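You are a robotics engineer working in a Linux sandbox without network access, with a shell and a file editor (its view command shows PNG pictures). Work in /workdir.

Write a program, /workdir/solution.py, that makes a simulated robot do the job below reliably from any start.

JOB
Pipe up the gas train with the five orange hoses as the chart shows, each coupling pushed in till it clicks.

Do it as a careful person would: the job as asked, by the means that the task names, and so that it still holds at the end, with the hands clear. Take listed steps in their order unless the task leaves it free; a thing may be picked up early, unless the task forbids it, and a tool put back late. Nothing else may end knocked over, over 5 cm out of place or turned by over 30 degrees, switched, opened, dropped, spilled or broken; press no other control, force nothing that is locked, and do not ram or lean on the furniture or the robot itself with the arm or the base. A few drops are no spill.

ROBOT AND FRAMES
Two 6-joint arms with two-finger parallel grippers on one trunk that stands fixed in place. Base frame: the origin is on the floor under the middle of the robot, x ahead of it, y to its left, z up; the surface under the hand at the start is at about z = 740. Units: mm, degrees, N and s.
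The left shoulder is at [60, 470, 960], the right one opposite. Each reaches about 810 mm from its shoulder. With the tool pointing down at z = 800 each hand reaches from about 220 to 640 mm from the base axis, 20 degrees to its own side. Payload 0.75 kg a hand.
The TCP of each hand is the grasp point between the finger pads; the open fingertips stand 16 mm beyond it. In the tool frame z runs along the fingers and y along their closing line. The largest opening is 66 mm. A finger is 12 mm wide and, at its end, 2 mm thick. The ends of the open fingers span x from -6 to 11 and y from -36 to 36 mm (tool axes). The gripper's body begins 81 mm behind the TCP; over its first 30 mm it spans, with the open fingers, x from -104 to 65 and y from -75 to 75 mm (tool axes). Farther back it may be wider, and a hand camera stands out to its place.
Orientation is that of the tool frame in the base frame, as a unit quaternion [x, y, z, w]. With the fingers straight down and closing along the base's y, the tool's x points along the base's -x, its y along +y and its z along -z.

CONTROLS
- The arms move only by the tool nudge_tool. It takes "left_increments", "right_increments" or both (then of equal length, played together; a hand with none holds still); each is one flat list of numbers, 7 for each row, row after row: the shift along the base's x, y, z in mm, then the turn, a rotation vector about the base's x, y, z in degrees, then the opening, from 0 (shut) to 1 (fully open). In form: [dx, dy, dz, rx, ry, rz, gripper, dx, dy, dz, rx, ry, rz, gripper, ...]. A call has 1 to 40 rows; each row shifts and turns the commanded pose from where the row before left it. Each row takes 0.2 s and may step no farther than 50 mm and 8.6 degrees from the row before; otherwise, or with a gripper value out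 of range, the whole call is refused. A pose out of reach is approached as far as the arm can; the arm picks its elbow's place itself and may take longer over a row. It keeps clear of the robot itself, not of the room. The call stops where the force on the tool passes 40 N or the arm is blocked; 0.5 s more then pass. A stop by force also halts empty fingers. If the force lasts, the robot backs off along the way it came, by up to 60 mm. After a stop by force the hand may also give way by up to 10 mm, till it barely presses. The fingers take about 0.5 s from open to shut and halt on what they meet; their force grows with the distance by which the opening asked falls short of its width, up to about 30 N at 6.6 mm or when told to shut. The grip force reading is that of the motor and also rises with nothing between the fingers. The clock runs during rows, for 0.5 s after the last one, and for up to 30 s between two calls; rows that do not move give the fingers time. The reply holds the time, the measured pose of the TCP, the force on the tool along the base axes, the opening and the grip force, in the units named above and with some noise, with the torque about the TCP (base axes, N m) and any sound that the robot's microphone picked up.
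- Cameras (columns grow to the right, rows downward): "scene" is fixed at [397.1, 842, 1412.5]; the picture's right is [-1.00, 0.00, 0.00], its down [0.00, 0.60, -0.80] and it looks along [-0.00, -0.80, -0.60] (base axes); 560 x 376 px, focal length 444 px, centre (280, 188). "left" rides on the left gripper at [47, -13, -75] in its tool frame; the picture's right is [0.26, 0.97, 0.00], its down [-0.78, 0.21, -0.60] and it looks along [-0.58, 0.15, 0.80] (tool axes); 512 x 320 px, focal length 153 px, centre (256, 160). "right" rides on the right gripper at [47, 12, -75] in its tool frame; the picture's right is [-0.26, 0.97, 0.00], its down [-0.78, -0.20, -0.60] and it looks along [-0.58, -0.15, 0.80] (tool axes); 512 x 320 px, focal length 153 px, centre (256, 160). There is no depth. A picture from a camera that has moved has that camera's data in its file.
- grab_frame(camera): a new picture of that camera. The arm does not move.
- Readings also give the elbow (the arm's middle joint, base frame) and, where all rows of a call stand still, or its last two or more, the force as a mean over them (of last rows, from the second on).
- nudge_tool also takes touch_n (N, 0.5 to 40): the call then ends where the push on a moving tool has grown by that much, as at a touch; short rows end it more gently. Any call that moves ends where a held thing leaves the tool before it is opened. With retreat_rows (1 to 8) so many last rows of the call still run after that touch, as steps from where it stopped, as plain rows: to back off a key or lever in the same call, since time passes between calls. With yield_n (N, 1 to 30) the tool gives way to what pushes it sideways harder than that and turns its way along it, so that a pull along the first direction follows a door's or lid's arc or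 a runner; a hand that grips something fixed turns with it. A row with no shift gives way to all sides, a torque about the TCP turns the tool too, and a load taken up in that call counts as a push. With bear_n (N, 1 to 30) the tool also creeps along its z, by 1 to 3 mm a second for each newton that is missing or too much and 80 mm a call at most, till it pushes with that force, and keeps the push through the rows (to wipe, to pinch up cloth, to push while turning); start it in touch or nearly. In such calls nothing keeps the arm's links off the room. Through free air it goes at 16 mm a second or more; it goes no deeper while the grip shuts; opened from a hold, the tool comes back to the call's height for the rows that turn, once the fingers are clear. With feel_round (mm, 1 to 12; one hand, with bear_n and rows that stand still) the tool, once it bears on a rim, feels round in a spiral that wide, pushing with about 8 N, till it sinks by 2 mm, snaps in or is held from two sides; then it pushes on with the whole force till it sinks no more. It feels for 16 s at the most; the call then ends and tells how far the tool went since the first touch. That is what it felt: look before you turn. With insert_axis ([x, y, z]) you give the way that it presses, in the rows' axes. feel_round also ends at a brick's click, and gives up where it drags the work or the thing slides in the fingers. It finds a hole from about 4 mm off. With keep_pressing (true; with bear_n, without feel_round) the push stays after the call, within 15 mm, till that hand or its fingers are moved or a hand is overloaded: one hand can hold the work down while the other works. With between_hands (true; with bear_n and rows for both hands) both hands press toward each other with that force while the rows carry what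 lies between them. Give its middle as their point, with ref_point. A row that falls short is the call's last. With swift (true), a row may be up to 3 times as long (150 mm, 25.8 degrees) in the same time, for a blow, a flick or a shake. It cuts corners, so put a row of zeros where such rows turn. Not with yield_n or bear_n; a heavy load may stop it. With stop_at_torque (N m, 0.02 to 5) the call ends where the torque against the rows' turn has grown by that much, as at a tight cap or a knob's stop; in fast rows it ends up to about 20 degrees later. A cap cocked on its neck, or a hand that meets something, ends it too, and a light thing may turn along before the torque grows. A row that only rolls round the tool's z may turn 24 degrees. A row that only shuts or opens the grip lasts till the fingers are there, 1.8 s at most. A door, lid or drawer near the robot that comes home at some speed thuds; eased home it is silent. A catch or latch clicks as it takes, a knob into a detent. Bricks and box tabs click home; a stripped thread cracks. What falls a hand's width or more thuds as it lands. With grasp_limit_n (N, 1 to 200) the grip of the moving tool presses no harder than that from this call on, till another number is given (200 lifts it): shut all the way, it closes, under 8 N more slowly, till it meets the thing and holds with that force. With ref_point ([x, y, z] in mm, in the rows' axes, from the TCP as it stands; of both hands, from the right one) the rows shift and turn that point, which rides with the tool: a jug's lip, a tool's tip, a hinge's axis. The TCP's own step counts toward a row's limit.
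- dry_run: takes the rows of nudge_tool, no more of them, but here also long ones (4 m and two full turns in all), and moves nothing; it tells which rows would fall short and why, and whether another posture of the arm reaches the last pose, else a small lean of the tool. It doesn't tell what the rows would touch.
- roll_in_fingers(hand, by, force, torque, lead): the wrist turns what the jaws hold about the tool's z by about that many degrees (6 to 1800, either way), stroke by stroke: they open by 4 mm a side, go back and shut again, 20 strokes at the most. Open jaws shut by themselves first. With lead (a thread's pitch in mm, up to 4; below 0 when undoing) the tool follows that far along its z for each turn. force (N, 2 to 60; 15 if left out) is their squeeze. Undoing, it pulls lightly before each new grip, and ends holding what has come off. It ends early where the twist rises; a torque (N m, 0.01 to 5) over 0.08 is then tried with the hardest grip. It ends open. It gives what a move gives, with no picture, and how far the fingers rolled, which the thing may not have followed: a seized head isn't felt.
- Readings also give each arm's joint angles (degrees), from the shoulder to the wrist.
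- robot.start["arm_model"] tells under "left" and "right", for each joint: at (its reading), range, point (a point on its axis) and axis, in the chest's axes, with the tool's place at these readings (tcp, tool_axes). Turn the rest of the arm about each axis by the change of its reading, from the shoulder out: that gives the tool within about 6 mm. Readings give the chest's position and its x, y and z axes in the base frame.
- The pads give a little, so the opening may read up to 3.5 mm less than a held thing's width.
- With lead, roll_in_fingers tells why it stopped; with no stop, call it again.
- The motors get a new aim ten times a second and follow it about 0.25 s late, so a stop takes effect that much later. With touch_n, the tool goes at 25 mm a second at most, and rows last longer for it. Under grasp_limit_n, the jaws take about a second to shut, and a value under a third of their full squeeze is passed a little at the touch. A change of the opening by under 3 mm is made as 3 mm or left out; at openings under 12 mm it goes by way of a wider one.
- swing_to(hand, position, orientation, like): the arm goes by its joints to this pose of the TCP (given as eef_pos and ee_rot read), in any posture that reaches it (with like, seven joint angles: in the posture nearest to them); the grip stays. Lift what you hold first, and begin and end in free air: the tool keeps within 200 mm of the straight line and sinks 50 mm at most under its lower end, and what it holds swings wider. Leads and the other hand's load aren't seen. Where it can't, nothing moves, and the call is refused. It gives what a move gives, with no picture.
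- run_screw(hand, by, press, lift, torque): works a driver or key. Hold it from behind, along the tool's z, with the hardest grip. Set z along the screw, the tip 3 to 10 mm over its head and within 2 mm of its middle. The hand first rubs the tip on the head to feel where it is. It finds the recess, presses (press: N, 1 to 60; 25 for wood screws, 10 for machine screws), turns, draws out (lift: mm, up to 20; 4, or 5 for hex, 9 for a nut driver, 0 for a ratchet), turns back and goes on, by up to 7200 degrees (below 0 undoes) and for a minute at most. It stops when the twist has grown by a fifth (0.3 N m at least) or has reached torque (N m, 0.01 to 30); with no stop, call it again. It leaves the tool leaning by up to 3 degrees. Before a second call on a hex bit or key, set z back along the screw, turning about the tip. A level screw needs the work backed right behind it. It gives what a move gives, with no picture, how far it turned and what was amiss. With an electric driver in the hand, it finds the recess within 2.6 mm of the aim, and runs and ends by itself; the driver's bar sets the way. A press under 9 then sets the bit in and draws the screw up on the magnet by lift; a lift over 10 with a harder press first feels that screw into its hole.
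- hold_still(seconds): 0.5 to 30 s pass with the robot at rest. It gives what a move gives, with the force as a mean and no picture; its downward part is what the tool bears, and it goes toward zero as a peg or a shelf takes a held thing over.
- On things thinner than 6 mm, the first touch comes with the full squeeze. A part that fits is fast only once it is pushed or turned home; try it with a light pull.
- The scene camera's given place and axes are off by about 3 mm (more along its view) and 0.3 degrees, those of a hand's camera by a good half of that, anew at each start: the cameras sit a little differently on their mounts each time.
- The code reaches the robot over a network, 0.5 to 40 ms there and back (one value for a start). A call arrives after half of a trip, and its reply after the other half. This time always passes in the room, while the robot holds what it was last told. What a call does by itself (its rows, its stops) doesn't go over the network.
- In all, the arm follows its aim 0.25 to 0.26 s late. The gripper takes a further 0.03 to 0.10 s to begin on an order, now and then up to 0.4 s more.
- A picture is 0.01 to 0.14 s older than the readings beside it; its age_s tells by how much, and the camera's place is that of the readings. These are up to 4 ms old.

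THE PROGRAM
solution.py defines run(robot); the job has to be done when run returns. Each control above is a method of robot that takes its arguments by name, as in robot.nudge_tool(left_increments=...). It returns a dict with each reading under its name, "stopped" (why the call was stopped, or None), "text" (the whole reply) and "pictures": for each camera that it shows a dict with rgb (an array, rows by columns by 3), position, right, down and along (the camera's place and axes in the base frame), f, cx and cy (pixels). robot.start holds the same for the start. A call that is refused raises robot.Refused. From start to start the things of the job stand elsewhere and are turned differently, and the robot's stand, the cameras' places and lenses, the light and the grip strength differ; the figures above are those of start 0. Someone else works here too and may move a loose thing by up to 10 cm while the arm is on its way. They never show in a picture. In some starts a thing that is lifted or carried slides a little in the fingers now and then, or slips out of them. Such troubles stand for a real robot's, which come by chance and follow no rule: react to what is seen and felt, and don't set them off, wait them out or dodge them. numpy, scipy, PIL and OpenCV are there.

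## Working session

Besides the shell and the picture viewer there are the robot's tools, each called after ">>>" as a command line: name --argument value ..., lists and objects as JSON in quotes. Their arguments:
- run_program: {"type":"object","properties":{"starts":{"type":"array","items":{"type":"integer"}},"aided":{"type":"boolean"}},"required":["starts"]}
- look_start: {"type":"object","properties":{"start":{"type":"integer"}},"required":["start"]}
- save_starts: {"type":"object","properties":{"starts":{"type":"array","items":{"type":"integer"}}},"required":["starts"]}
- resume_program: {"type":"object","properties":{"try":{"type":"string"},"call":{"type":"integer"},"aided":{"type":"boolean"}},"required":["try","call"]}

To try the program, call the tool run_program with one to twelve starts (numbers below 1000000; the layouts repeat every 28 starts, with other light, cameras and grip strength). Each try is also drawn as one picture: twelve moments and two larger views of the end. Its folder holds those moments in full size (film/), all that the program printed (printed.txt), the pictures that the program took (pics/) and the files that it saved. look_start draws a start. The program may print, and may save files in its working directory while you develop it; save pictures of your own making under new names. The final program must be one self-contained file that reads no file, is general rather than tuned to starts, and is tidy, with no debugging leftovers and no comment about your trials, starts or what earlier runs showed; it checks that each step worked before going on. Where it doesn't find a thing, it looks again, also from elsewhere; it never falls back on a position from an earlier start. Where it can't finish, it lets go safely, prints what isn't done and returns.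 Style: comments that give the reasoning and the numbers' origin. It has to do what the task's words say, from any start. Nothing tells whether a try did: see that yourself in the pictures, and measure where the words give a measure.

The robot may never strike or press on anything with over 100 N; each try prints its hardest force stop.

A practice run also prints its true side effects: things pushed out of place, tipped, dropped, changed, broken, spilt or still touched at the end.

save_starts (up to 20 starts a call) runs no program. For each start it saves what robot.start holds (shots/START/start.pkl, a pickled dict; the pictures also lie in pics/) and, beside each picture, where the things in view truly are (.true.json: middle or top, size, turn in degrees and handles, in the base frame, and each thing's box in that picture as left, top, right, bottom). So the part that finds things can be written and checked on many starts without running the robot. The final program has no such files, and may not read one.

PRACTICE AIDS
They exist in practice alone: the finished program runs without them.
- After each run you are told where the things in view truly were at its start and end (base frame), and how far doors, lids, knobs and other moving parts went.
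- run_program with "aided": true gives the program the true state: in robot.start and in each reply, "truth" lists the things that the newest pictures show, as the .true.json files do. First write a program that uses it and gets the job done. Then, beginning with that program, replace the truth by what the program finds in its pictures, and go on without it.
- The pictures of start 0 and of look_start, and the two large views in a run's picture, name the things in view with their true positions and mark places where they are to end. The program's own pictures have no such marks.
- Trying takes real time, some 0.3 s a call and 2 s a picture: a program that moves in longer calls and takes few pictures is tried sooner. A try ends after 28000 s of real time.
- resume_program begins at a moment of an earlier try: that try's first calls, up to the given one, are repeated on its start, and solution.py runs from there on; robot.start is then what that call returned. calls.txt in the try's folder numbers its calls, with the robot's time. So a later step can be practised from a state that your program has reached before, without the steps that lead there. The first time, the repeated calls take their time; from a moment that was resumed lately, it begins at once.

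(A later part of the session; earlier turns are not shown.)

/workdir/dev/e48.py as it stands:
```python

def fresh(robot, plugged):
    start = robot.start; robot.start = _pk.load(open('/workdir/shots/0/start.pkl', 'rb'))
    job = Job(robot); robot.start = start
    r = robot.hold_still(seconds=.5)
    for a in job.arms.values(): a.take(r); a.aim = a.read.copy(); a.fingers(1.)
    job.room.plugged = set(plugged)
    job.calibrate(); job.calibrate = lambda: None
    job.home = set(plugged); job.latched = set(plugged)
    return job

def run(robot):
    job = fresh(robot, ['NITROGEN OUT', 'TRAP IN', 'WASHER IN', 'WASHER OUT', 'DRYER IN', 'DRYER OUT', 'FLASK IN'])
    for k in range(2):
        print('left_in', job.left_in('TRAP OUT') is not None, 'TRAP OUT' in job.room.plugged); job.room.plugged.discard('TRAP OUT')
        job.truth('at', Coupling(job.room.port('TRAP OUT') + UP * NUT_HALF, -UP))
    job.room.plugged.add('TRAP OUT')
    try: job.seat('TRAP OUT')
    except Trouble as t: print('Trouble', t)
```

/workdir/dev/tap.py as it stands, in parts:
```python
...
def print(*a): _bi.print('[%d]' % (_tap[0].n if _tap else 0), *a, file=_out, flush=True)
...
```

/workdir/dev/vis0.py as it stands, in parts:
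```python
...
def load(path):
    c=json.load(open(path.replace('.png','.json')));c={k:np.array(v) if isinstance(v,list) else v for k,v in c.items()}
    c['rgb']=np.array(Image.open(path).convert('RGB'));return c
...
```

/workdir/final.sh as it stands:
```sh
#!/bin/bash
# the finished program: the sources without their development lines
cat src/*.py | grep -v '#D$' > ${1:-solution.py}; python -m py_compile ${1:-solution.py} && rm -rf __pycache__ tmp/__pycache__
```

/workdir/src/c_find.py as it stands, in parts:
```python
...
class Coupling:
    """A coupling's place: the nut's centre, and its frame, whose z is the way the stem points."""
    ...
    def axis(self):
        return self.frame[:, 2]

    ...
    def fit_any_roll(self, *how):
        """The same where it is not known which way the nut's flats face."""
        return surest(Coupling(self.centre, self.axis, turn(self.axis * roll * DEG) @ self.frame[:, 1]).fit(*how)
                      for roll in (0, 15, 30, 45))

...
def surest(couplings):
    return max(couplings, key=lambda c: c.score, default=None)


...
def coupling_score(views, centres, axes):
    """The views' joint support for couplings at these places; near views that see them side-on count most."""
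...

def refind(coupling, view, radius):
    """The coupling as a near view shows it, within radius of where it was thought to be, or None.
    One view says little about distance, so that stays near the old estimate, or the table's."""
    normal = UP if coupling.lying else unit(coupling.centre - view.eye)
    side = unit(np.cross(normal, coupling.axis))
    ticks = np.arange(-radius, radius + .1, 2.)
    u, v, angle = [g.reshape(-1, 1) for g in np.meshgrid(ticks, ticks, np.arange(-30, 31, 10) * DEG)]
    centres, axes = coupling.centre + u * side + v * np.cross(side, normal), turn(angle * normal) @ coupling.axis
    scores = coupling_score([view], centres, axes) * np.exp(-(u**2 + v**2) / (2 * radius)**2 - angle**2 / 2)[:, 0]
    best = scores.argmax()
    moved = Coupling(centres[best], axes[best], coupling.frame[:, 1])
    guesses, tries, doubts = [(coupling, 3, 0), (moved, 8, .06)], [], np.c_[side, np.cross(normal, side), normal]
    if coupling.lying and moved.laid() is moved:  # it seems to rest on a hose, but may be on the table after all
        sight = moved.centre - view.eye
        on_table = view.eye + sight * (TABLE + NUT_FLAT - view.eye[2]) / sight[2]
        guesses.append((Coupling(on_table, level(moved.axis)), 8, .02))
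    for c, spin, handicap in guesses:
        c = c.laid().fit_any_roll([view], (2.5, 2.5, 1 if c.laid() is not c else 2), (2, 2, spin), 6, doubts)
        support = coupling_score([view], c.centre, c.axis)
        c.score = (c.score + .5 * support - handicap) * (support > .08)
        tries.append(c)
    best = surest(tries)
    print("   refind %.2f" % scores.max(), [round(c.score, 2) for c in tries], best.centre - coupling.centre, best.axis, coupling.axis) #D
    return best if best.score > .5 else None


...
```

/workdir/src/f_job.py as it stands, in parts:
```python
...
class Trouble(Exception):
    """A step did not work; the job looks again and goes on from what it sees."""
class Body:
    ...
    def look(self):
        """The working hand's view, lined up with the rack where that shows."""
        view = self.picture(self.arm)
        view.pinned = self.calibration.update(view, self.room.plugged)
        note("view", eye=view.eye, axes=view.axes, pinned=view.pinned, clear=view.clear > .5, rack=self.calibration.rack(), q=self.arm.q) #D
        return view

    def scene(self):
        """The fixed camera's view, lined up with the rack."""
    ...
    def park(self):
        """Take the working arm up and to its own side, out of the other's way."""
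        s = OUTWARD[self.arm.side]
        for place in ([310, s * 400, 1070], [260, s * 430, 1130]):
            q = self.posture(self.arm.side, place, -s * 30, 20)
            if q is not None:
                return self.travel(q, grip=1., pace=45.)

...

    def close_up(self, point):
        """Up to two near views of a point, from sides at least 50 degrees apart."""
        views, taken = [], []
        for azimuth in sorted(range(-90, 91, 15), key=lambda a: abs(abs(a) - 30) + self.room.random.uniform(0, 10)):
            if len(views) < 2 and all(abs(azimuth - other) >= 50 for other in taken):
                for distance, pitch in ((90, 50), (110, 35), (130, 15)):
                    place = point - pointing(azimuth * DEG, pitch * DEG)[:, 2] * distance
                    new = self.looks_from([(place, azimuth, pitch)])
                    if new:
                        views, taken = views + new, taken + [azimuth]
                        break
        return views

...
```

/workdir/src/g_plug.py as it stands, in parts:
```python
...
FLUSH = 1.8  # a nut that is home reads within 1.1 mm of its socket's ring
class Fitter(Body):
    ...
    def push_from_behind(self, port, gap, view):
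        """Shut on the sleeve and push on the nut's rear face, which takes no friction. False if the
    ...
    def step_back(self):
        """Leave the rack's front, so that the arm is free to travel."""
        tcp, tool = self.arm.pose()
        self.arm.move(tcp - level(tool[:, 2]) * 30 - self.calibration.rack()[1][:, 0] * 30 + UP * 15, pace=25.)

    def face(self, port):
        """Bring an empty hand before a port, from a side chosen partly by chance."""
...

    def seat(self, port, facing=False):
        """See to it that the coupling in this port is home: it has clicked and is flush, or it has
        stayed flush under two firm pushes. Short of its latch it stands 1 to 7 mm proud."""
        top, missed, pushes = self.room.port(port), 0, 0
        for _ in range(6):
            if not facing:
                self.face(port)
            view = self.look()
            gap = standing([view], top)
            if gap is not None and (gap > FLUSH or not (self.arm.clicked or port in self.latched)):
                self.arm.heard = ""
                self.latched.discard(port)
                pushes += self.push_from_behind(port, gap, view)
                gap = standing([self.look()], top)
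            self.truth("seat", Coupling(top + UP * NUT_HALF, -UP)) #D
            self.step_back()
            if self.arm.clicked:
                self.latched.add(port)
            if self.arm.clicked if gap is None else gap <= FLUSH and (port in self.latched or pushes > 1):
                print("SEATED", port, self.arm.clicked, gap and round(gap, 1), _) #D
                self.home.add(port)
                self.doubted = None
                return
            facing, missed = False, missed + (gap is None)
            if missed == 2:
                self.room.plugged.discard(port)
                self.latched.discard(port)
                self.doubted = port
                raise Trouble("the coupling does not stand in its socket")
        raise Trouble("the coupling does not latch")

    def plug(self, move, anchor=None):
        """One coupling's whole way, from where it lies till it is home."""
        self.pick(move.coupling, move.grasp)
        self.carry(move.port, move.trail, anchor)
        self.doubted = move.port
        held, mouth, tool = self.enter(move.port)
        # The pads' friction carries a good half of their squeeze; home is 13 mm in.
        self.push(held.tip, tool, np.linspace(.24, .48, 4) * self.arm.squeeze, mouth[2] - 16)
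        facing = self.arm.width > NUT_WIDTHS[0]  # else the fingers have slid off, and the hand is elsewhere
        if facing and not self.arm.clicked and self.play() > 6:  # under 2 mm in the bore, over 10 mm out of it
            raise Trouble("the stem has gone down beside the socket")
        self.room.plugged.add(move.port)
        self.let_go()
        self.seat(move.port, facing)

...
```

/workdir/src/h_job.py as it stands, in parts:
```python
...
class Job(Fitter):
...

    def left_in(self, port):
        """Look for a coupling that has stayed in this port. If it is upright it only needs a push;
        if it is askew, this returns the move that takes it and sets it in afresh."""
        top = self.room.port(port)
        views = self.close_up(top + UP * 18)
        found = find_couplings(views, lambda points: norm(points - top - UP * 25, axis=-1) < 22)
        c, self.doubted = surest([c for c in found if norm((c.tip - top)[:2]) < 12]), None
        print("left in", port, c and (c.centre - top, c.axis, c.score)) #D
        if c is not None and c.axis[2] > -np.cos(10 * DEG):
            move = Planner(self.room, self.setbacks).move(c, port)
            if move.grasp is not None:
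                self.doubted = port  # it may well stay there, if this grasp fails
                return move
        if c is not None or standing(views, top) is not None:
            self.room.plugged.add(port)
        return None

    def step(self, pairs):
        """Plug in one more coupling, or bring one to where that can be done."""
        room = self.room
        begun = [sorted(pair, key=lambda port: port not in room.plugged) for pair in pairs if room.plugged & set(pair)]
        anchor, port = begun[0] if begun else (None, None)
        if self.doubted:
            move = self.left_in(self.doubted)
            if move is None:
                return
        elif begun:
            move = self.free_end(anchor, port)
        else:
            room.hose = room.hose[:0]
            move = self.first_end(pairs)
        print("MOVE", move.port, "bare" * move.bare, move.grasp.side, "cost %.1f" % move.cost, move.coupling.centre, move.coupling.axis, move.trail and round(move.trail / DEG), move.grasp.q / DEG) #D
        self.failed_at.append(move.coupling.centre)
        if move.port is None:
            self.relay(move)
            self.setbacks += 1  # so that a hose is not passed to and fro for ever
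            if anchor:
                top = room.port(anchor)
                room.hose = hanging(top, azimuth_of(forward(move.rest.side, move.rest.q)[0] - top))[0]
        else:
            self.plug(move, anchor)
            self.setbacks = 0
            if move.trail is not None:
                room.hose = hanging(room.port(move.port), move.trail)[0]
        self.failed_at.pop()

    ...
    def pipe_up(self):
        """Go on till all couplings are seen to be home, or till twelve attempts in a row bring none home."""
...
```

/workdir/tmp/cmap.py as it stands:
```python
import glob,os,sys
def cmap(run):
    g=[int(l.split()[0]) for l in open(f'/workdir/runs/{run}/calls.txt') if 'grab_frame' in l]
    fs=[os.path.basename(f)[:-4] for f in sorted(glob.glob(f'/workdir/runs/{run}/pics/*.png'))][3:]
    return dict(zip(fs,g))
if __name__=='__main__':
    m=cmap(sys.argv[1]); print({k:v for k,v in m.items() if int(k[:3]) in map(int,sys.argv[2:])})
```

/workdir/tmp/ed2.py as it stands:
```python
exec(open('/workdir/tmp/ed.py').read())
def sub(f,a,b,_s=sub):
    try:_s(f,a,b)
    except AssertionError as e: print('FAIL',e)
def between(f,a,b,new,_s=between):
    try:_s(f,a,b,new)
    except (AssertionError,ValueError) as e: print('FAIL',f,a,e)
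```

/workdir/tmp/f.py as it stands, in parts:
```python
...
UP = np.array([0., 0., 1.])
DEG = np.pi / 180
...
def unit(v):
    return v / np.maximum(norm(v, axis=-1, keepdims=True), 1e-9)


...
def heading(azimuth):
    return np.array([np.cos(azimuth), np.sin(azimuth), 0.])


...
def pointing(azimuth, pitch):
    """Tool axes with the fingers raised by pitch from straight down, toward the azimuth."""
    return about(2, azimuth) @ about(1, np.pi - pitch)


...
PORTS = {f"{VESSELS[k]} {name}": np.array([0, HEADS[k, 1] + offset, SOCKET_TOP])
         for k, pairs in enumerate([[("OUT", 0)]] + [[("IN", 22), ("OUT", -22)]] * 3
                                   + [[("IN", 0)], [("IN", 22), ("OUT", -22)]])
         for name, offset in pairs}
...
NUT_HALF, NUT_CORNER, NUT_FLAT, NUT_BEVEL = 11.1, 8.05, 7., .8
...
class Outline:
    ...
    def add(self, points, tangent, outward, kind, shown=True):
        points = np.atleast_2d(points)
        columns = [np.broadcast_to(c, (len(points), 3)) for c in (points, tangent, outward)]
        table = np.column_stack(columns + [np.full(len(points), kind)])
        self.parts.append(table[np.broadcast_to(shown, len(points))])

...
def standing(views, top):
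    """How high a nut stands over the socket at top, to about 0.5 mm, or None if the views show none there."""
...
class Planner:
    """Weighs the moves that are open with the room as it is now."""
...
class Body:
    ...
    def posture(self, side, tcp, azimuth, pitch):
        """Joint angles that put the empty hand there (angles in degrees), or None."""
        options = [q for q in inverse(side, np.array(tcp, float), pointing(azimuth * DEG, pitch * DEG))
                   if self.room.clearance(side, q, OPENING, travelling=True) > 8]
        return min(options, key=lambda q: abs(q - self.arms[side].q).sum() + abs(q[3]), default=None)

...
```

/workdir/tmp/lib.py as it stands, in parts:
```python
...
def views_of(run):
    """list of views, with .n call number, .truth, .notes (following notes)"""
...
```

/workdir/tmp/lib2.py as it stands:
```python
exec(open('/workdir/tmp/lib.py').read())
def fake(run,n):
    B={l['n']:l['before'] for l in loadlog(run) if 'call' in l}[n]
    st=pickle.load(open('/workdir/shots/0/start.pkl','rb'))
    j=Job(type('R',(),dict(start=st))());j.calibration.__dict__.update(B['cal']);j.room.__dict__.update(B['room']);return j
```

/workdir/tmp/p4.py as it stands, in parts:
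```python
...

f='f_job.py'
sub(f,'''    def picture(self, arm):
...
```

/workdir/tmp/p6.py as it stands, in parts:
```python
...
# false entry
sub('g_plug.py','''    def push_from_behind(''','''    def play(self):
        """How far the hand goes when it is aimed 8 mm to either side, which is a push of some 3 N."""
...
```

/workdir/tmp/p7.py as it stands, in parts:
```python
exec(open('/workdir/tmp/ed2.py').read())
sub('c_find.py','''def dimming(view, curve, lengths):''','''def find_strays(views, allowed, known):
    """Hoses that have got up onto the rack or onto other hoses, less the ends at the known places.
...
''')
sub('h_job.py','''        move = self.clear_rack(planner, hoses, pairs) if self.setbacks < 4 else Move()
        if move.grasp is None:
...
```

```bash
cd /workdir && cut -c1-200 runs/057_start309662/out.txt | head -20; python tmp/cmap.py 056_start309662 640 642 644 646 649 690 692; python - <<'EOF'
import pickle
L=pickle.load(open('/workdir/runs/057_start309662/log.pkl','rb'))
for l in L:
    T=[t for t in (l.get('r',{}).get('truth') or []) if t['name']=='hose coupling' and abs(t['centre'][1]-35)<25 and t['centre'][2]>755]
    if T: print(l['n'],l['call'],[(t['centre'],t['tilt']) for t in T])
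EOF
```

```text
[15] rack [513.3   6.1   0. ] [[0.57, 97.0, 93.44, 2.9], [0.51, 111.0, 90.0, 3.73], [0.4, 161.0, 123.72, 3.66]]
[22] rack [513.3   5.3   0. ] [[0.44, 101.0, 95.77, 1.87], [0.46, 97.0, 94.36, 2.41], [0.42, 161.0, 131.16, 1.41]]
[25] left in TRAP OUT None
[25] left_in False False
[25]       true at [504.0, 90.0, 877.0] seen-true [  9.2 -49.5   0.1] tilt true 3 seen 0
[27] left in TRAP OUT None
[27] left_in False False
[27]       true at [504.0, 90.0, 877.0] seen-true [  8.1 -48.5   0.1] tilt true 3 seen 0
[30]       true seat [504.0, 90.0, 877.0] seen-true [  8.1 -48.5   0.1] tilt true 3 seen 0
[34]       true seat [504.0, 90.0, 877.0] seen-true [  8.1 -48.5   0.1] tilt true 3 seen 0
[35] Trouble the coupling does not stand in its socket
{'640_left': 863, '642_left': 871, '644_left': 878, '646_left': 886, '649_left': 903, '690_left': 1029, '692_left': 1033}
1 hold_still [([496.0, 43.0, 885.0], 26)]
2 nudge_tool [([496.0, 43.0, 885.0], 26)]
3 nudge_tool [([496.0, 43.0, 885.0], 26)]
4 swing_to [([496.0, 43.0, 885.0], 26)]
5 grab_frame [([496.0, 43.0, 885.0], 26)]
12 nudge_tool [([360.0, 42.0, 762.0], 27)]
13 grab_frame [([364.0, 40.0, 762.0], 26)]
14 nudge_tool [([378.0, 29.0, 762.0], 26)]
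15 grab_frame [([378.0, 29.0, 762.0], 26)]
16 nudge_tool [([378.0, 29.0, 762.0], 26)]
17 nudge_tool [([378.0, 29.0, 762.0], 26)]
18 grab_frame [([378.0, 29.0, 762.0], 26)]
19 nudge_tool [([378.0, 29.0, 762.0], 26)]
20 grab_frame [([378.0, 29.0, 762.0], 26)]
21 nudge_tool [([378.0, 29.0, 762.0], 26)]
22 grab_frame [([378.0, 29.0, 762.0], 26)]
23 nudge_tool [([378.0, 29.0, 762.0], 26)]
24 nudge_tool [([381.0, 27.0, 762.0], 27)]
25 grab_frame [([381.0, 27.0, 762.0], 27)]
26 nudge_tool [([381.0, 26.0, 762.0], 26)]
27 grab_frame [([381.0, 26.0, 762.0], 26)]
28 nudge_tool [([381.0, 26.0, 762.0], 26)]
29 nudge_tool [([381.0, 26.0, 762.0], 26)]
30 grab_frame [([381.0, 26.0, 762.0], 26)]
31 nudge_tool [([381.0, 26.0, 762.0], 26)]
32 nudge_tool [([381.0, 26.0, 762.0], 26)]
33 nudge_tool [([400.0, 23.0, 760.0], 38)]
34 grab_frame [([400.0, 23.0, 760.0], 38)]
35 nudge_tool [([390.0, 19.0, 762.0], 26)]
```

>>> resume_program --try "056_start309662" --call 878 --aided true

```text
start 309662: the program ran to its end; ended at 1448 s after 66 calls; force stops 0; side effects: none; picture: runs/058_start309662/film.png
truly, at the start (base frame, mm): gas hose middle [251.0, 101.0, 744.0]; hose coupling middle [278.0, 281.0, 747.0], turned -9.0 degrees; hose coupling middle [221.0, -78.0, 747.0], turned 171.0 degrees; gas hose middle [374.0, 5.0, 745.0]; hose coupling middle [356.0, 186.0, 747.0], turned 4.0 degrees; hose coupling middle [397.0, -175.0, 751.0], turned -171.0 degrees; gas hose middle [411.0, 30.0, 751.0]; hose coupling middle [438.0, 209.0, 748.0], turned -14.0 degrees; hose coupling middle [372.0, -146.0, 748.0], turned 176.0 degrees; gas hose middle [387.0, -135.0, 747.0]; hose coupling middle [429.0, 41.0, 748.0], turned -16.0 degrees; hose coupling middle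 [339.0, -310.0, 747.0], turned 163.0 degrees; gas hose middle [408.0, 73.0, 746.0]; hose coupling middle [391.0, 252.0, 748.0], turned 9.0 degrees; hose coupling middle [407.0, -108.0, 748.0], turned -179.0 degrees; hose chart middle [678.0, -73.0, 913.0], turned -99.0 degrees
truly, at the end (base frame, mm): gas hose middle [505.0, 65.0, 965.0]; hose coupling middle [505.0, 160.0, 878.0], turned 51.0 degrees; hose coupling middle [505.0, -26.0, 877.0], turned 36.0 degrees; gas hose middle [503.0, -165.0, 964.0]; hose coupling middle [505.0, -70.0, 877.0], turned 40.0 degrees; hose coupling middle [504.0, -256.0, 877.0], turned 57.0 degrees; gas hose middle [503.0, 192.0, 960.0]; hose coupling middle [505.0, 297.0, 877.0], turned -32.0 degrees; hose coupling middle [504.0, 89.0, 877.0], turned 124.0 degrees; gas hose middle [394.0, -116.0, 744.0]; hose coupling middle [430.0, 62.0, 747.0], turned -10.0 degrees; hose coupling middle [343.0, -290.0, 747.0], turned 161.0 degrees; gas hose middle [479.0, 123.0, 968.0]; hose coupling middle [505.0, 205.0, 877.0], turned -9.0 degrees; hose coupling middle [497.0, 44.0, 885.0], turned -178.0 degrees; hose chart middle [678.0, -73.0, 913.0], turned -99.0 degrees
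real 76 s, 66 calls
```

```bash
cd /workdir && cut -c1-200 runs/058_start309662/out.txt | head -60
```

```text
[8] rack not found (array([495. ,  11.8,  -0. ]), array([[ 1., -0.,  0.],
       [ 0.,  1.,  0.],
       [ 0.,  0.,  1.]])) [(0.2972805921076503, 152, 81.40360962417236, 2.8715311673707657), (0.4897826201913579, 150, 120.57894139023671, 0.2650677333175571)]
[20] rack [514.6   8.4   0. ] [[0.57, 95.0, 83.33, 4.31], [0.46, 115.0, 89.54, 11.77], [0.41, 163.0, 125.9, 3.48]]
[27] rack [511.9   5.6   0. ] [[0.45, 101.0, 97.39, 3.76], [0.43, 96.0, 87.92, 1.41], [0.41, 160.0, 124.5, 1.57]]
[30] left in TRAP OUT None
[30]    standing 0.25 gap 1.8
[30] left_in False False
[30]       true at [497.0, 43.0, 885.0] seen-true [14.8 -2.3 -7.9] tilt true 24 seen 0
[32] left in TRAP OUT None
[32]    standing 0.43 gap 0.7
[32] left_in False True
[32]       true at [497.0, 43.0, 885.0] seen-true [14.4 -1.8 -7.9] tilt true 24 seen 0
[35]    standing 0.54 gap 6.1
[40]    behind 6.098516614989968 3.2
[43]    standing 0.47 gap 3.9
[43]       true seat [497.0, 44.0, 885.0] seen-true [14.4 -2.8 -7.9] tilt true 24 seen 0
[47]    standing 0.26 gap 6.6
[47]       true seat [497.0, 44.0, 885.0] seen-true [14.4 -2.8 -7.9] tilt true 24 seen 0
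[53]    standing 0.57 gap 6.2
[58]    behind 6.235535240543797 3.0
[61]    standing 0.47 gap 3.7
[61]       true seat [497.0, 44.0, 885.0] seen-true [14.4 -2.8 -7.9] tilt true 25 seen 0
[65]    standing 0.26 gap 6.7
[65]       true seat [497.0, 44.0, 885.0] seen-true [14.4 -2.8 -7.9] tilt true 25 seen 0
[66] Trouble the coupling does not stand in its socket
```

```bash
cd /workdir && cat > tmp/e1.py <<'EOF'
exec(open('/workdir/tmp/ed2.py').read())
sub('c_find.py','''def refind(coupling, view, radius):''','''def in_socket(views, top):
    """The coupling whose stem is in the socket at top, or None. Only part way in, it may lean by 30 degrees."""
    x, y, gap = np.mgrid[-.6:.61:.1, -.6:.61:.1, 0:12.1:2].reshape(3, -1)
    axes = unit(np.c_[x, y, -np.ones_like(x)])
    centres = top - axes * (NUT_HALF + gap[:, None])
    support = coupling_score(views, centres, axes) + np.zeros_like(x)
    c = surest(Coupling(centres[k], axes[k], heading(0)).fit_any_roll(views, 1.5, 4)
               for k in np.argsort(-support)[:6] if support[k] > .15)
    print("   in socket", support.max(), c and c.score) #D
    return c if c is not None and c.score > .3 else None


def refind(coupling, view, radius):''')
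EOF
python tmp/e1.py; cat > tmp/t1.py <<'EOF'
exec(open('/workdir/tmp/lib2.py').read())
def test(run,groups,ports):
    V={v.n:v for v in views_of(run) if any(v.n in g for g in groups)}
    for g in groups:
        vs=[V[n] for n in g if n in V]
        o,R=vs[-1].rack
        for port in ports:
            top=o+R@PORTS[port];t=time.time();c=in_socket(vs,top)
            print(run,[v.n for v in vs],port,c and (c.centre-top-UP*NUT_HALF,'lean %.0f'%(np.arccos(-c.axis[2])/DEG),c.axis),'%.1fs'%(time.time()-t))
test('058_start309662',[[29,30],[31,32],[28,29,30,31,32],[35],[47]],['TRAP OUT'])
test('058_start309662',[[29,30],[31,32]],['TRAP IN','BUBBLER IN'])
test('053_start106212',[[576,577,578,579,580],[846,847,848],[772,773,774]],['WASHER IN'])
test('053_start106212',[[576,577,578,579,580]],['TRAP OUT'])
test('057_start309662',[[23,24,25],[26,27]],['TRAP OUT'])
EOF
python tmp/t1.py
```

```text
   in socket 0.7618461488313144 0.4984970973707356
058_start309662 [30] TRAP OUT (array([ 3.48, -3.77, -2.2 ]), 'lean 27', array([-0.32,  0.33, -0.89])) 0.2s
   in socket 0.699119406872724 0.4736944407228145
058_start309662 [32] TRAP OUT (array([ 4.71,  1.71, -2.58]), 'lean 20', array([-0.29, -0.2 , -0.94])) 0.2s
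   in socket 0.5858371557953724 0.4257327368193475
058_start309662 [30, 32] TRAP OUT (array([-6.91, -2.58,  7.44]), 'lean 23', array([ 0.39,  0.08, -0.92])) 0.3s
   in socket 0.7676389307408954 0.6295129182132967
058_start309662 [35] TRAP OUT (array([-2.41, -2.06,  7.58]), 'lean 20', array([ 0.32,  0.1 , -0.94])) 0.2s
   in socket 0.7692280100592717 0.5550362933016489
058_start309662 [47] TRAP OUT (array([ 0.78, -3.6 ,  7.04]), 'lean 10', array([ 0.06,  0.16, -0.99])) 0.2s
   in socket 0.7263460360882581 0.4146989234270986
058_start309662 [30] TRAP IN (array([-0.07,  0.52, -1.21]), 'lean 3', array([-0.02,  0.04, -1.  ])) 0.2s
   in socket 0.0 None
058_start309662 [30] BUBBLER IN None 0.0s
   in socket 0.630125157744649 0.44501062126145985
058_start309662 [32] TRAP IN (array([ 4.35,  3.43, -2.13]), 'lean 30', array([-0.4 , -0.29, -0.87])) 0.2s
   in socket 0.0 None
058_start309662 [32] BUBBLER IN None 0.0s
   in socket 0.7256511304726279 0.6001604998232904
053_start106212 [580] WASHER IN (array([ 2.62, -0.27,  2.75]), 'lean 7', array([-0.12,  0.05, -0.99])) 0.2s
   in socket 0.769123943202881 0.5792325651527696
053_start106212 [848] WASHER IN (array([-0.49,  0.07,  6.35]), 'lean 6', array([ 0.1 , -0.01, -1.  ])) 0.2s
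   in socket 0.7420764909053582 0.6219822811421832
053_start106212 [774] WASHER IN (array([ 0.99, -0.25,  3.89]), 'lean 4', array([-0.07,  0.02, -1.  ])) 0.2s
   in socket 0.13803247598758273 None
053_start106212 [580] TRAP OUT None 0.0s
   in socket 0.0 None
057_start309662 [25] TRAP OUT None 0.0s
   in socket 0.005125403846145542 None
057_start309662 [27] TRAP OUT None 0.0s
```

```bash
cd /workdir && cat > tmp/t1.py <<'EOF'
exec(open('/workdir/tmp/lib2.py').read())
j=fake('058_start309662',31)
for port in ('TRAP OUT','NITROGEN OUT','WASHER IN','DRYER OUT','FLASK OUT'):
  point=j.room.port(port)+UP*18
  print(port)
  for distance,pitch in ((90,50),(110,35),(130,15),(110,60),(120,50),(100,70)):
    row=''
    for az in range(-75,76,15):
        place=point-pointing(az*DEG,pitch*DEG)[:,2]*distance
        row+=' %4d:'%az+''.join(s[0] if j.posture(s,place,az,pitch) is not None else '.' for s in ('left','right'))
    print('  ',distance,pitch,row)
EOF
python tmp/t1.py
```

```text
TRAP OUT
   90 50   -75:..  -60:..  -45:..  -30:..  -15:l.    0:lr   15:lr   30:..   45:..   60:..   75:..
   110 35   -75:..  -60:..  -45:..  -30:..  -15:l.    0:l.   15:lr   30:..   45:..   60:..   75:..
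   130 15   -75:..  -60:..  -45:..  -30:..  -15:..    0:..   15:..   30:..   45:..   60:..   75:..
   110 60   -75:..  -60:..  -45:l.  -30:l.  -15:l.    0:lr   15:lr   30:.r   45:..   60:..   75:..
   120 50   -75:..  -60:..  -45:..  -30:l.  -15:l.    0:lr   15:lr   30:.r   45:..   60:..   75:..
   100 70   -75:..  -60:..  -45:..  -30:l.  -15:l.    0:lr   15:lr   30:.r   45:..   60:..   75:..
NITROGEN OUT
   90 50   -75:l.  -60:l.  -45:l.  -30:l.  -15:l.    0:l.   15:l.   30:..   45:..   60:..   75:..
   110 35   -75:..  -60:l.  -45:..  -30:..  -15:l.    0:l.   15:l.   30:..   45:..   60:..   75:..
   130 15   -75:..  -60:..  -45:..  -30:..  -15:..    0:..   15:..   30:..   45:..   60:..   75:..
   110 60   -75:l.  -60:l.  -45:l.  -30:l.  -15:l.    0:l.   15:l.   30:l.   45:..   60:..   75:..
   120 50   -75:l.  -60:l.  -45:l.  -30:l.  -15:l.    0:l.   15:l.   30:l.   45:..   60:..   75:..
   100 70   -75:l.  -60:l.  -45:l.  -30:l.  -15:l.    0:l.   15:l.   30:l.   45:..   60:..   75:..
WASHER IN
   90 50   -75:..  -60:..  -45:..  -30:..  -15:l.    0:l.   15:l.   30:..   45:..   60:..   75:..
   110 35   -75:..  -60:..  -45:..  -30:..  -15:l.    0:l.   15:l.   30:..   45:..   60:..   75:..
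   130 15   -75:..  -60:..  -45:..  -30:..  -15:..    0:..   15:..   30:..   45:..   60:..   75:..
   110 60   -75:..  -60:..  -45:l.  -30:l.  -15:l.    0:l.   15:l.   30:lr   45:..   60:..   75:..
   120 50   -75:..  -60:..  -45:..  -30:l.  -15:l.    0:l.   15:l.   30:l.   45:..   60:..   75:..
   100 70   -75:..  -60:..  -45:..  -30:l.  -15:l.    0:l.   15:l.   30:lr   45:..   60:..   75:..
DRYER OUT
   90 50   -75:..  -60:..  -45:..  -30:..  -15:lr    0:.r   15:.r   30:..   45:..   60:..   75:..
   110 35   -75:..  -60:..  -45:..  -30:..  -15:lr    0:.r   15:.r   30:..   45:..   60:..   75:..
   130 15   -75:..  -60:..  -45:..  -30:..  -15:..    0:..   15:..   30:..   45:..   60:..   75:..
   110 60   -75:..  -60:..  -45:l.  -30:lr  -15:lr    0:lr   15:.r   30:.r   45:..   60:..   75:..
   120 50   -75:..  -60:..  -45:..  -30:lr  -15:lr    0:lr   15:.r   30:.r   45:..   60:..   75:..
   100 70   -75:..  -60:..  -45:..  -30:lr  -15:lr    0:lr   15:.r   30:.r   45:..   60:..   75:..
FLASK OUT
   90 50   -75:..  -60:..  -45:..  -30:..  -15:.r    0:.r   15:.r   30:.r   45:.r   60:.r   75:.r
   110 35   -75:..  -60:..  -45:..  -30:..  -15:.r    0:.r   15:.r   30:.r   45:.r   60:.r   75:.r
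   130 15   -75:..  -60:..  -45:..  -30:..  -15:..    0:..   15:.r   30:.r   45:.r   60:..   75:..
   110 60   -75:..  -60:..  -45:.r  -30:.r  -15:.r    0:.r   15:.r   30:.r   45:.r   60:.r   75:.r
   120 50   -75:..  -60:..  -45:..  -30:.r  -15:.r    0:.r   15:.r   30:.r   45:.r   60:.r   75:.r
   100 70   -75:..  -60:..  -45:..  -30:.r  -15:.r    0:.r   15:.r   30:.r   45:.r   60:.r   75:.r
```

```bash
cd /workdir && cat > tmp/e1.py <<'EOF'
exec(open('/workdir/tmp/ed2.py').read())
sub('f_job.py','''    def close_up(self, point):
        """Up to two near views of a point, from sides at least 50 degrees apart."""''','''    def close_up(self, point, stands=((90, 50), (110, 35), (130, 15))):
        """Up to two near views of a point, from sides at least 50 degrees apart, each at the first
        distance and pitch in stands that an arm can get to."""''')
sub('f_job.py','''for distance, pitch in ((90, 50), (110, 35), (130, 15)):''','''for distance, pitch in stands:''')
between('h_job.py','    def left_in(self, port):','    def step(self',
'''    def left_in(self, port):
        """Look for a coupling that has stayed in this port. If it is upright it only needs a push; if it
        is askew, or still proud after several tries, this returns the move that takes it and sets it in
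        afresh. One view says little of the lean, and a latched coupling must not be pulled."""
        top = self.room.port(port)
        views = self.close_up(top + UP * 18, [(110, 60), (130, 50)])
        c, self.doubted = in_socket(views, top), None
        print("left in", port, len(views), c and (c.centre - top, c.axis, c.score)) #D
        if c is None:
            return None
        proud = len(views) > 1 and c.centre[2] - top[2] > NUT_HALF + 3
        if proud and (c.axis[2] > -np.cos(10 * DEG) or self.setbacks > 2):
            move = Planner(self.room, self.setbacks).move(c, port)
            if move.grasp is not None:
                self.doubted = port  # it may well stay there, if this grasp fails
                return move
        self.room.plugged.add(port)
        return None

''')
between('g_plug.py','    def seat(self, port, facing=False):','    def plug(self',
'''    def seat(self, port, facing=False):
        """See to it that the coupling in this port is home: it has clicked and is flush, or it has
        stayed flush under two firm pushes. Short of its latch it stands 1 to 7 mm proud."""
        top, missed, pushes = self.room.port(port), 0, 0
        for _ in range(6):
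            if not facing:
                self.face(port)
            view, pushed = self.look(), True
            gap = standing([view], top)
            if gap is not None and (gap > FLUSH or not (self.arm.clicked or port in self.latched)):
                self.arm.heard = ""
                self.latched.discard(port)
                pushed = self.push_from_behind(port, gap, view)
                pushes += pushed
                gap = standing([self.look()], top)
            self.truth("seat", Coupling(top + UP * NUT_HALF, -UP)) #D
            self.step_back()
            if self.arm.clicked:
                self.latched.add(port)
            if self.arm.clicked if gap is None else gap <= FLUSH and (port in self.latched or pushes > 1):
                print("SEATED", port, self.arm.clicked, gap and round(gap, 1), _) #D
                self.home.add(port)
                self.doubted = None
                return
            facing, missed = False, missed + (gap is None or not pushed)
            if missed == 2:  # it has come out, or leans so far that the fingers miss its sleeve
                break
        self.room.plugged.discard(port)
        self.latched.discard(port)
        self.doubted = port
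        raise Trouble("the coupling has not latched")

''')
EOF
python tmp/e1.py; cat > dev/e49.py <<'EOF'

def run(robot):
    job = fresh(robot, ['NITROGEN OUT', 'TRAP IN', 'WASHER IN', 'WASHER OUT', 'DRYER IN', 'DRYER OUT', 'FLASK IN'])
    job.room.plugged.add('TRAP OUT')
    job.pipe_up(); job.park(); job.scene()
    _bi.print('not done', [p for p in PORTS if p not in job.home])
EOF
./mk.sh "dev/e48.py dev/e49.py"; python tmp/cmap.py 053_start106212 630 | head -2
```

```text
{'630_left': 580}
```

>>> resume_program --try "056_start309662" --call 878 --aided true

```text
start 309662: the program ran to its end; ended at 1830 s after 335 calls; force stops 0; side effects: none; picture: runs/059_start309662/film.png
truly, at the start (base frame, mm): gas hose middle [251.0, 101.0, 744.0]; hose coupling middle [278.0, 281.0, 747.0], turned -9.0 degrees; hose coupling middle [221.0, -78.0, 747.0], turned 171.0 degrees; gas hose middle [374.0, 5.0, 745.0]; hose coupling middle [356.0, 186.0, 747.0], turned 4.0 degrees; hose coupling middle [397.0, -175.0, 751.0], turned -171.0 degrees; gas hose middle [411.0, 30.0, 751.0]; hose coupling middle [438.0, 209.0, 748.0], turned -14.0 degrees; hose coupling middle [372.0, -146.0, 748.0], turned 176.0 degrees; gas hose middle [387.0, -135.0, 747.0]; hose coupling middle [429.0, 41.0, 748.0], turned -16.0 degrees; hose coupling middle [339.0, -310.0, 747.0], turned 163.0 degrees; gas hose middle [408.0, 73.0, 746.0]; hose coupling middle [391.0, 252.0, 748.0], turned 9.0 degrees; hose coupling middle [407.0, -108.0, 748.0], turned -179.0 degrees; hose chart middle [678.0, -73.0, 913.0], turned -99.0 degrees
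truly, at the end (base frame, mm): gas hose middle [507.0, 64.0, 965.0]; hose coupling middle [505.0, 160.0, 878.0], turned 51.0 degrees; hose coupling middle [505.0, -25.0, 877.0], turned 36.0 degrees; gas hose middle [505.0, -165.0, 965.0]; hose coupling middle [505.0, -70.0, 877.0], turned 41.0 degrees; hose coupling middle [505.0, -255.0, 877.0], turned 57.0 degrees; gas hose middle [503.0, 192.0, 960.0]; hose coupling middle [505.0, 297.0, 877.0], turned -32.0 degrees; hose coupling middle [504.0, 89.0, 877.0], turned 124.0 degrees; gas hose middle [494.0, -223.0, 969.0]; hose coupling middle [504.0, -300.0, 877.0], turned 123.0 degrees; hose coupling middle [505.0, -163.0, 877.0], turned 127.0 degrees; gas hose middle [503.0, 125.0, 968.0]; hose coupling middle [505.0, 205.0, 877.0], turned -9.0 degrees; hose coupling middle [505.0, 46.0, 877.0], turned -176.0 degrees; yellow tray middle [350.0, -555.0, 757.0], turned -90.0 degrees
not done []
real 552 s, 335 calls
```

```bash
cd /workdir && grep -v "refind\|push \|spot\|true held\|true pick" runs/059_start309662/out.txt | cut -c1-170 | sed -n 4,50p
```

```text
[20] rack [514.4   8.3   0. ] [[0.57, 95.0, 81.5, 3.35], [0.5, 113.0, 93.21, 10.75], [0.42, 159.0, 125.25, 5.63]]
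[27] rack [512.4   5.7   0. ] [[0.44, 101.0, 96.9, 5.2], [0.46, 96.0, 96.77, 1.9], [0.43, 160.0, 130.82, 0.7]]
[34]    standing 0.33 gap 7.2
[39]    behind 7.1775876681603705 3.8
[42]    standing 0.50 gap 3.4
[42]       true seat [496.0, 45.0, 885.0] seen-true [16.9 -3.8 -7.9] tilt true 24 seen 0
[52]    standing 0.42 gap 5.5
[55]    behind 5.51929607528384 3.5
[58]    standing 0.40 gap 4.4
[58]       true seat [497.0, 43.0, 885.0] seen-true [15.9 -1.8 -7.9] tilt true 23 seen 0
[59] Looking again: the coupling has not latched
[71]    in socket 0.4201744651729401 0.457590540316563
[71] left in TRAP OUT 2 (array([-8.8, -3.1, 19.8]), array([ 0.4,  0.1, -0.9]), 0.457590540316563)
[71] MOVE TRAP OUT  left cost 1.1 [504.5  37.5 885.8] [ 0.4  0.1 -0.9] None [-53.3  39.2  99.2 -41.1 -44.7  45. ]
[78]    closed 13.0 [ 7.8 -0.   6.8] slant 60.9
[80]    held False 0.56 [0.58, 0.39, 0.3, 0.5, 0.52, 0.3, 0.29] [ 8.9 -1.   7.1] slant 65.4 side 1.1
[80]    seat az -11 [-55.5  37.7  86.6 -88.4 -40.   64. ] from [-57.3  31.1 105.2 -46.5 -45.1  48.2]
[82]    held False 0.59 [0.58, 0.38, 0.32, 0.49, 0.61, 0.32, 0.23] [ 8.9 -1.4  5.6] slant 55.4 side 3.0
[84]    held False 0.58 [0.58, 0.43, 0.26, 0.55, 0.46, 0.26, 0.24] [ 9.8 -1.5  4.7] slant 61.0 side 2.1
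[84]    sight True [ 0.6 56.  74.5  1.8] miss [-3.1 -1.1 12.8] tilt [-4.9 -1.4] fk-seen [-0.2  0.4 -0.3]
[88]    held True 0.58 [0.64, 0.43, 0.24, 0.52, 0.53, 0.26, 0.24] [10.  -1.5  4.8] slant 61.0 side 2.0
[88]    sight True [ 0.6 60.  77.   3.1] miss [0.7 0.4 3.4] tilt [ 0.3 -0. ] fk-seen [-0.   0.2 -0.1]
[98]    play 0.3
[101]    standing 0.41 gap 4.5
[106]    behind 4.455575404305105 7.7
[115]    standing 0.40 gap 0.1
[115]       true seat [505.0, 46.0, 877.0] seen-true [ 7.2 -5.7  0.1] tilt true 1 seen 0
[116] SEATED TRAP OUT True 0.1 0
[127] found [(0.98, [([436.0, 56.0, 748.0], 0.61, 0.6), ([345.0, -293.0, 749.0], 0.47, 1.4)])]
[127] MOVE BUBBLER IN  right cost 4.8 [ 345.4 -293.4  749.4] [-0.4 -0.9 -0. ] 138 [ 37.9  31.2 110.2 -11.2  54.6 -23.1]
[135]    closed 14.6 [ 5.  -0.4 10.6] slant 71.6
[137]    held False 0.65 [0.65, 0.22, 0.32, 0.57, 0.58, 0.16, 0.23] [ 4.3  0.5 10.1] slant 71.1 side 0.0
[137]    seat az 40 [ 30.3  22.8 121.7 -15.6 -36.4   9.5] from [ 37.9  22.1 109.8 -10.2  64.6 -26. ]
[142]    held False 0.51 [0.51, 0.22, 0.29, 0.42, 0.43, 0.18, 0.25] [ 3.3  0.1 12.8] slant 70.3 side -0.9
[144]    held False 0.54 [0.54, 0.3, 0.23, 0.47, 0.44, 0.22, 0.22] [ 3.  -0.  13.1] slant 70.2 side -0.8
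[144]    sight True [  0.4 130.  103.6   3.7] miss [ 1.5  0.8 11.7] tilt [ 0. -0.] fk-seen [-1.4 -0.9 -1.1]
[147]    held True 0.55 [0.56, 0.29, 0.25, 0.48, 0.42, 0.21, 0.22] [ 3.  -0.1 13.1] slant 70.1 side -0.7
[147]    sight True [  0.4 146.  104.6   4.5] miss [-0.   0.3  3.9] tilt [0.1 0.2] fk-seen [-1.3 -0.8 -0.8]
[166]    held False 0.53 [0.53, 0.28, 0.23, 0.46, 0.43, 0.29, 0.23] [ 2.8 -0.1 13.6] slant 70.7 side -0.6
[166]    sight True [  0.4 130.  101.4   2.1] miss [ 1.1 -0.6 11.9] tilt [-0.5  0.1] fk-seen [-1.1 -0.6 -0.9]
[170]    held True 0.49 [0.5, 0.33, 0.24, 0.44, 0.4, 0.22, 0.23] [ 2.8 -0.1 13.5] slant 70.7 side -0.6
[170]    sight True [  0.3 146.   96.    2.5] miss [-0.4 -0.5  1.6] tilt [-0. -0.] fk-seen [-1.1 -0.5 -0.7]
[190]    held False 0.48 [0.47, 0.29, 0.26, 0.45, 0.42, 0.22, 0.2] [ 2.8 -0.1 13.7] slant 71.3 side -0.7
[190]    sight True [  0.4 147.  100.8   0.6] miss [-3.6  0.9  7.8] tilt [-1.  -0.2] fk-seen [-1.1 -0.7 -0.9]
[194]    held True 0.49 [0.49, 0.32, 0.26, 0.48, 0.44, 0.17, 0.22] [ 2.7 -0.  13.7] slant 71.3 side -0.7
[194]    sight True [  0.4 146.  102.9   0.7] miss [0.1 0.  2.6] tilt [-0.   0.2] fk-seen [-1.  -0.5 -0.7]
[216]    play 0.5
```

```bash
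cd /workdir && mkdir -p bak_060 && cp src/*.py bak_060/ && ./final.sh && python tmp/lint.py solution.py | grep -v 'no doc'; cp solution.py tmp/final_060.py; grep -c "#D\|truth\|pickle" solution.py; python -c "
b=400008
print(b%28,[b+l+28*j*47 for j,l in enumerate([10,2,5,12,20,8,0,7,14,21,26,15])])
b=500024
print(b%28,[b+l+28*j*53 for j,l in enumerate([1,3,4,6,9,11,13,16,17,18,10,19])])"
```

```text
prints: [2167, 2164, 1940, 2151]
0
0 [400018, 401326, 402645, 403968, 405292, 406596, 407904, 409227, 410550, 411873, 413194, 414499]
0 [500025, 501511, 502996, 504482, 505969, 507455, 508941, 510428, 511913, 513398, 514874, 516367]
```

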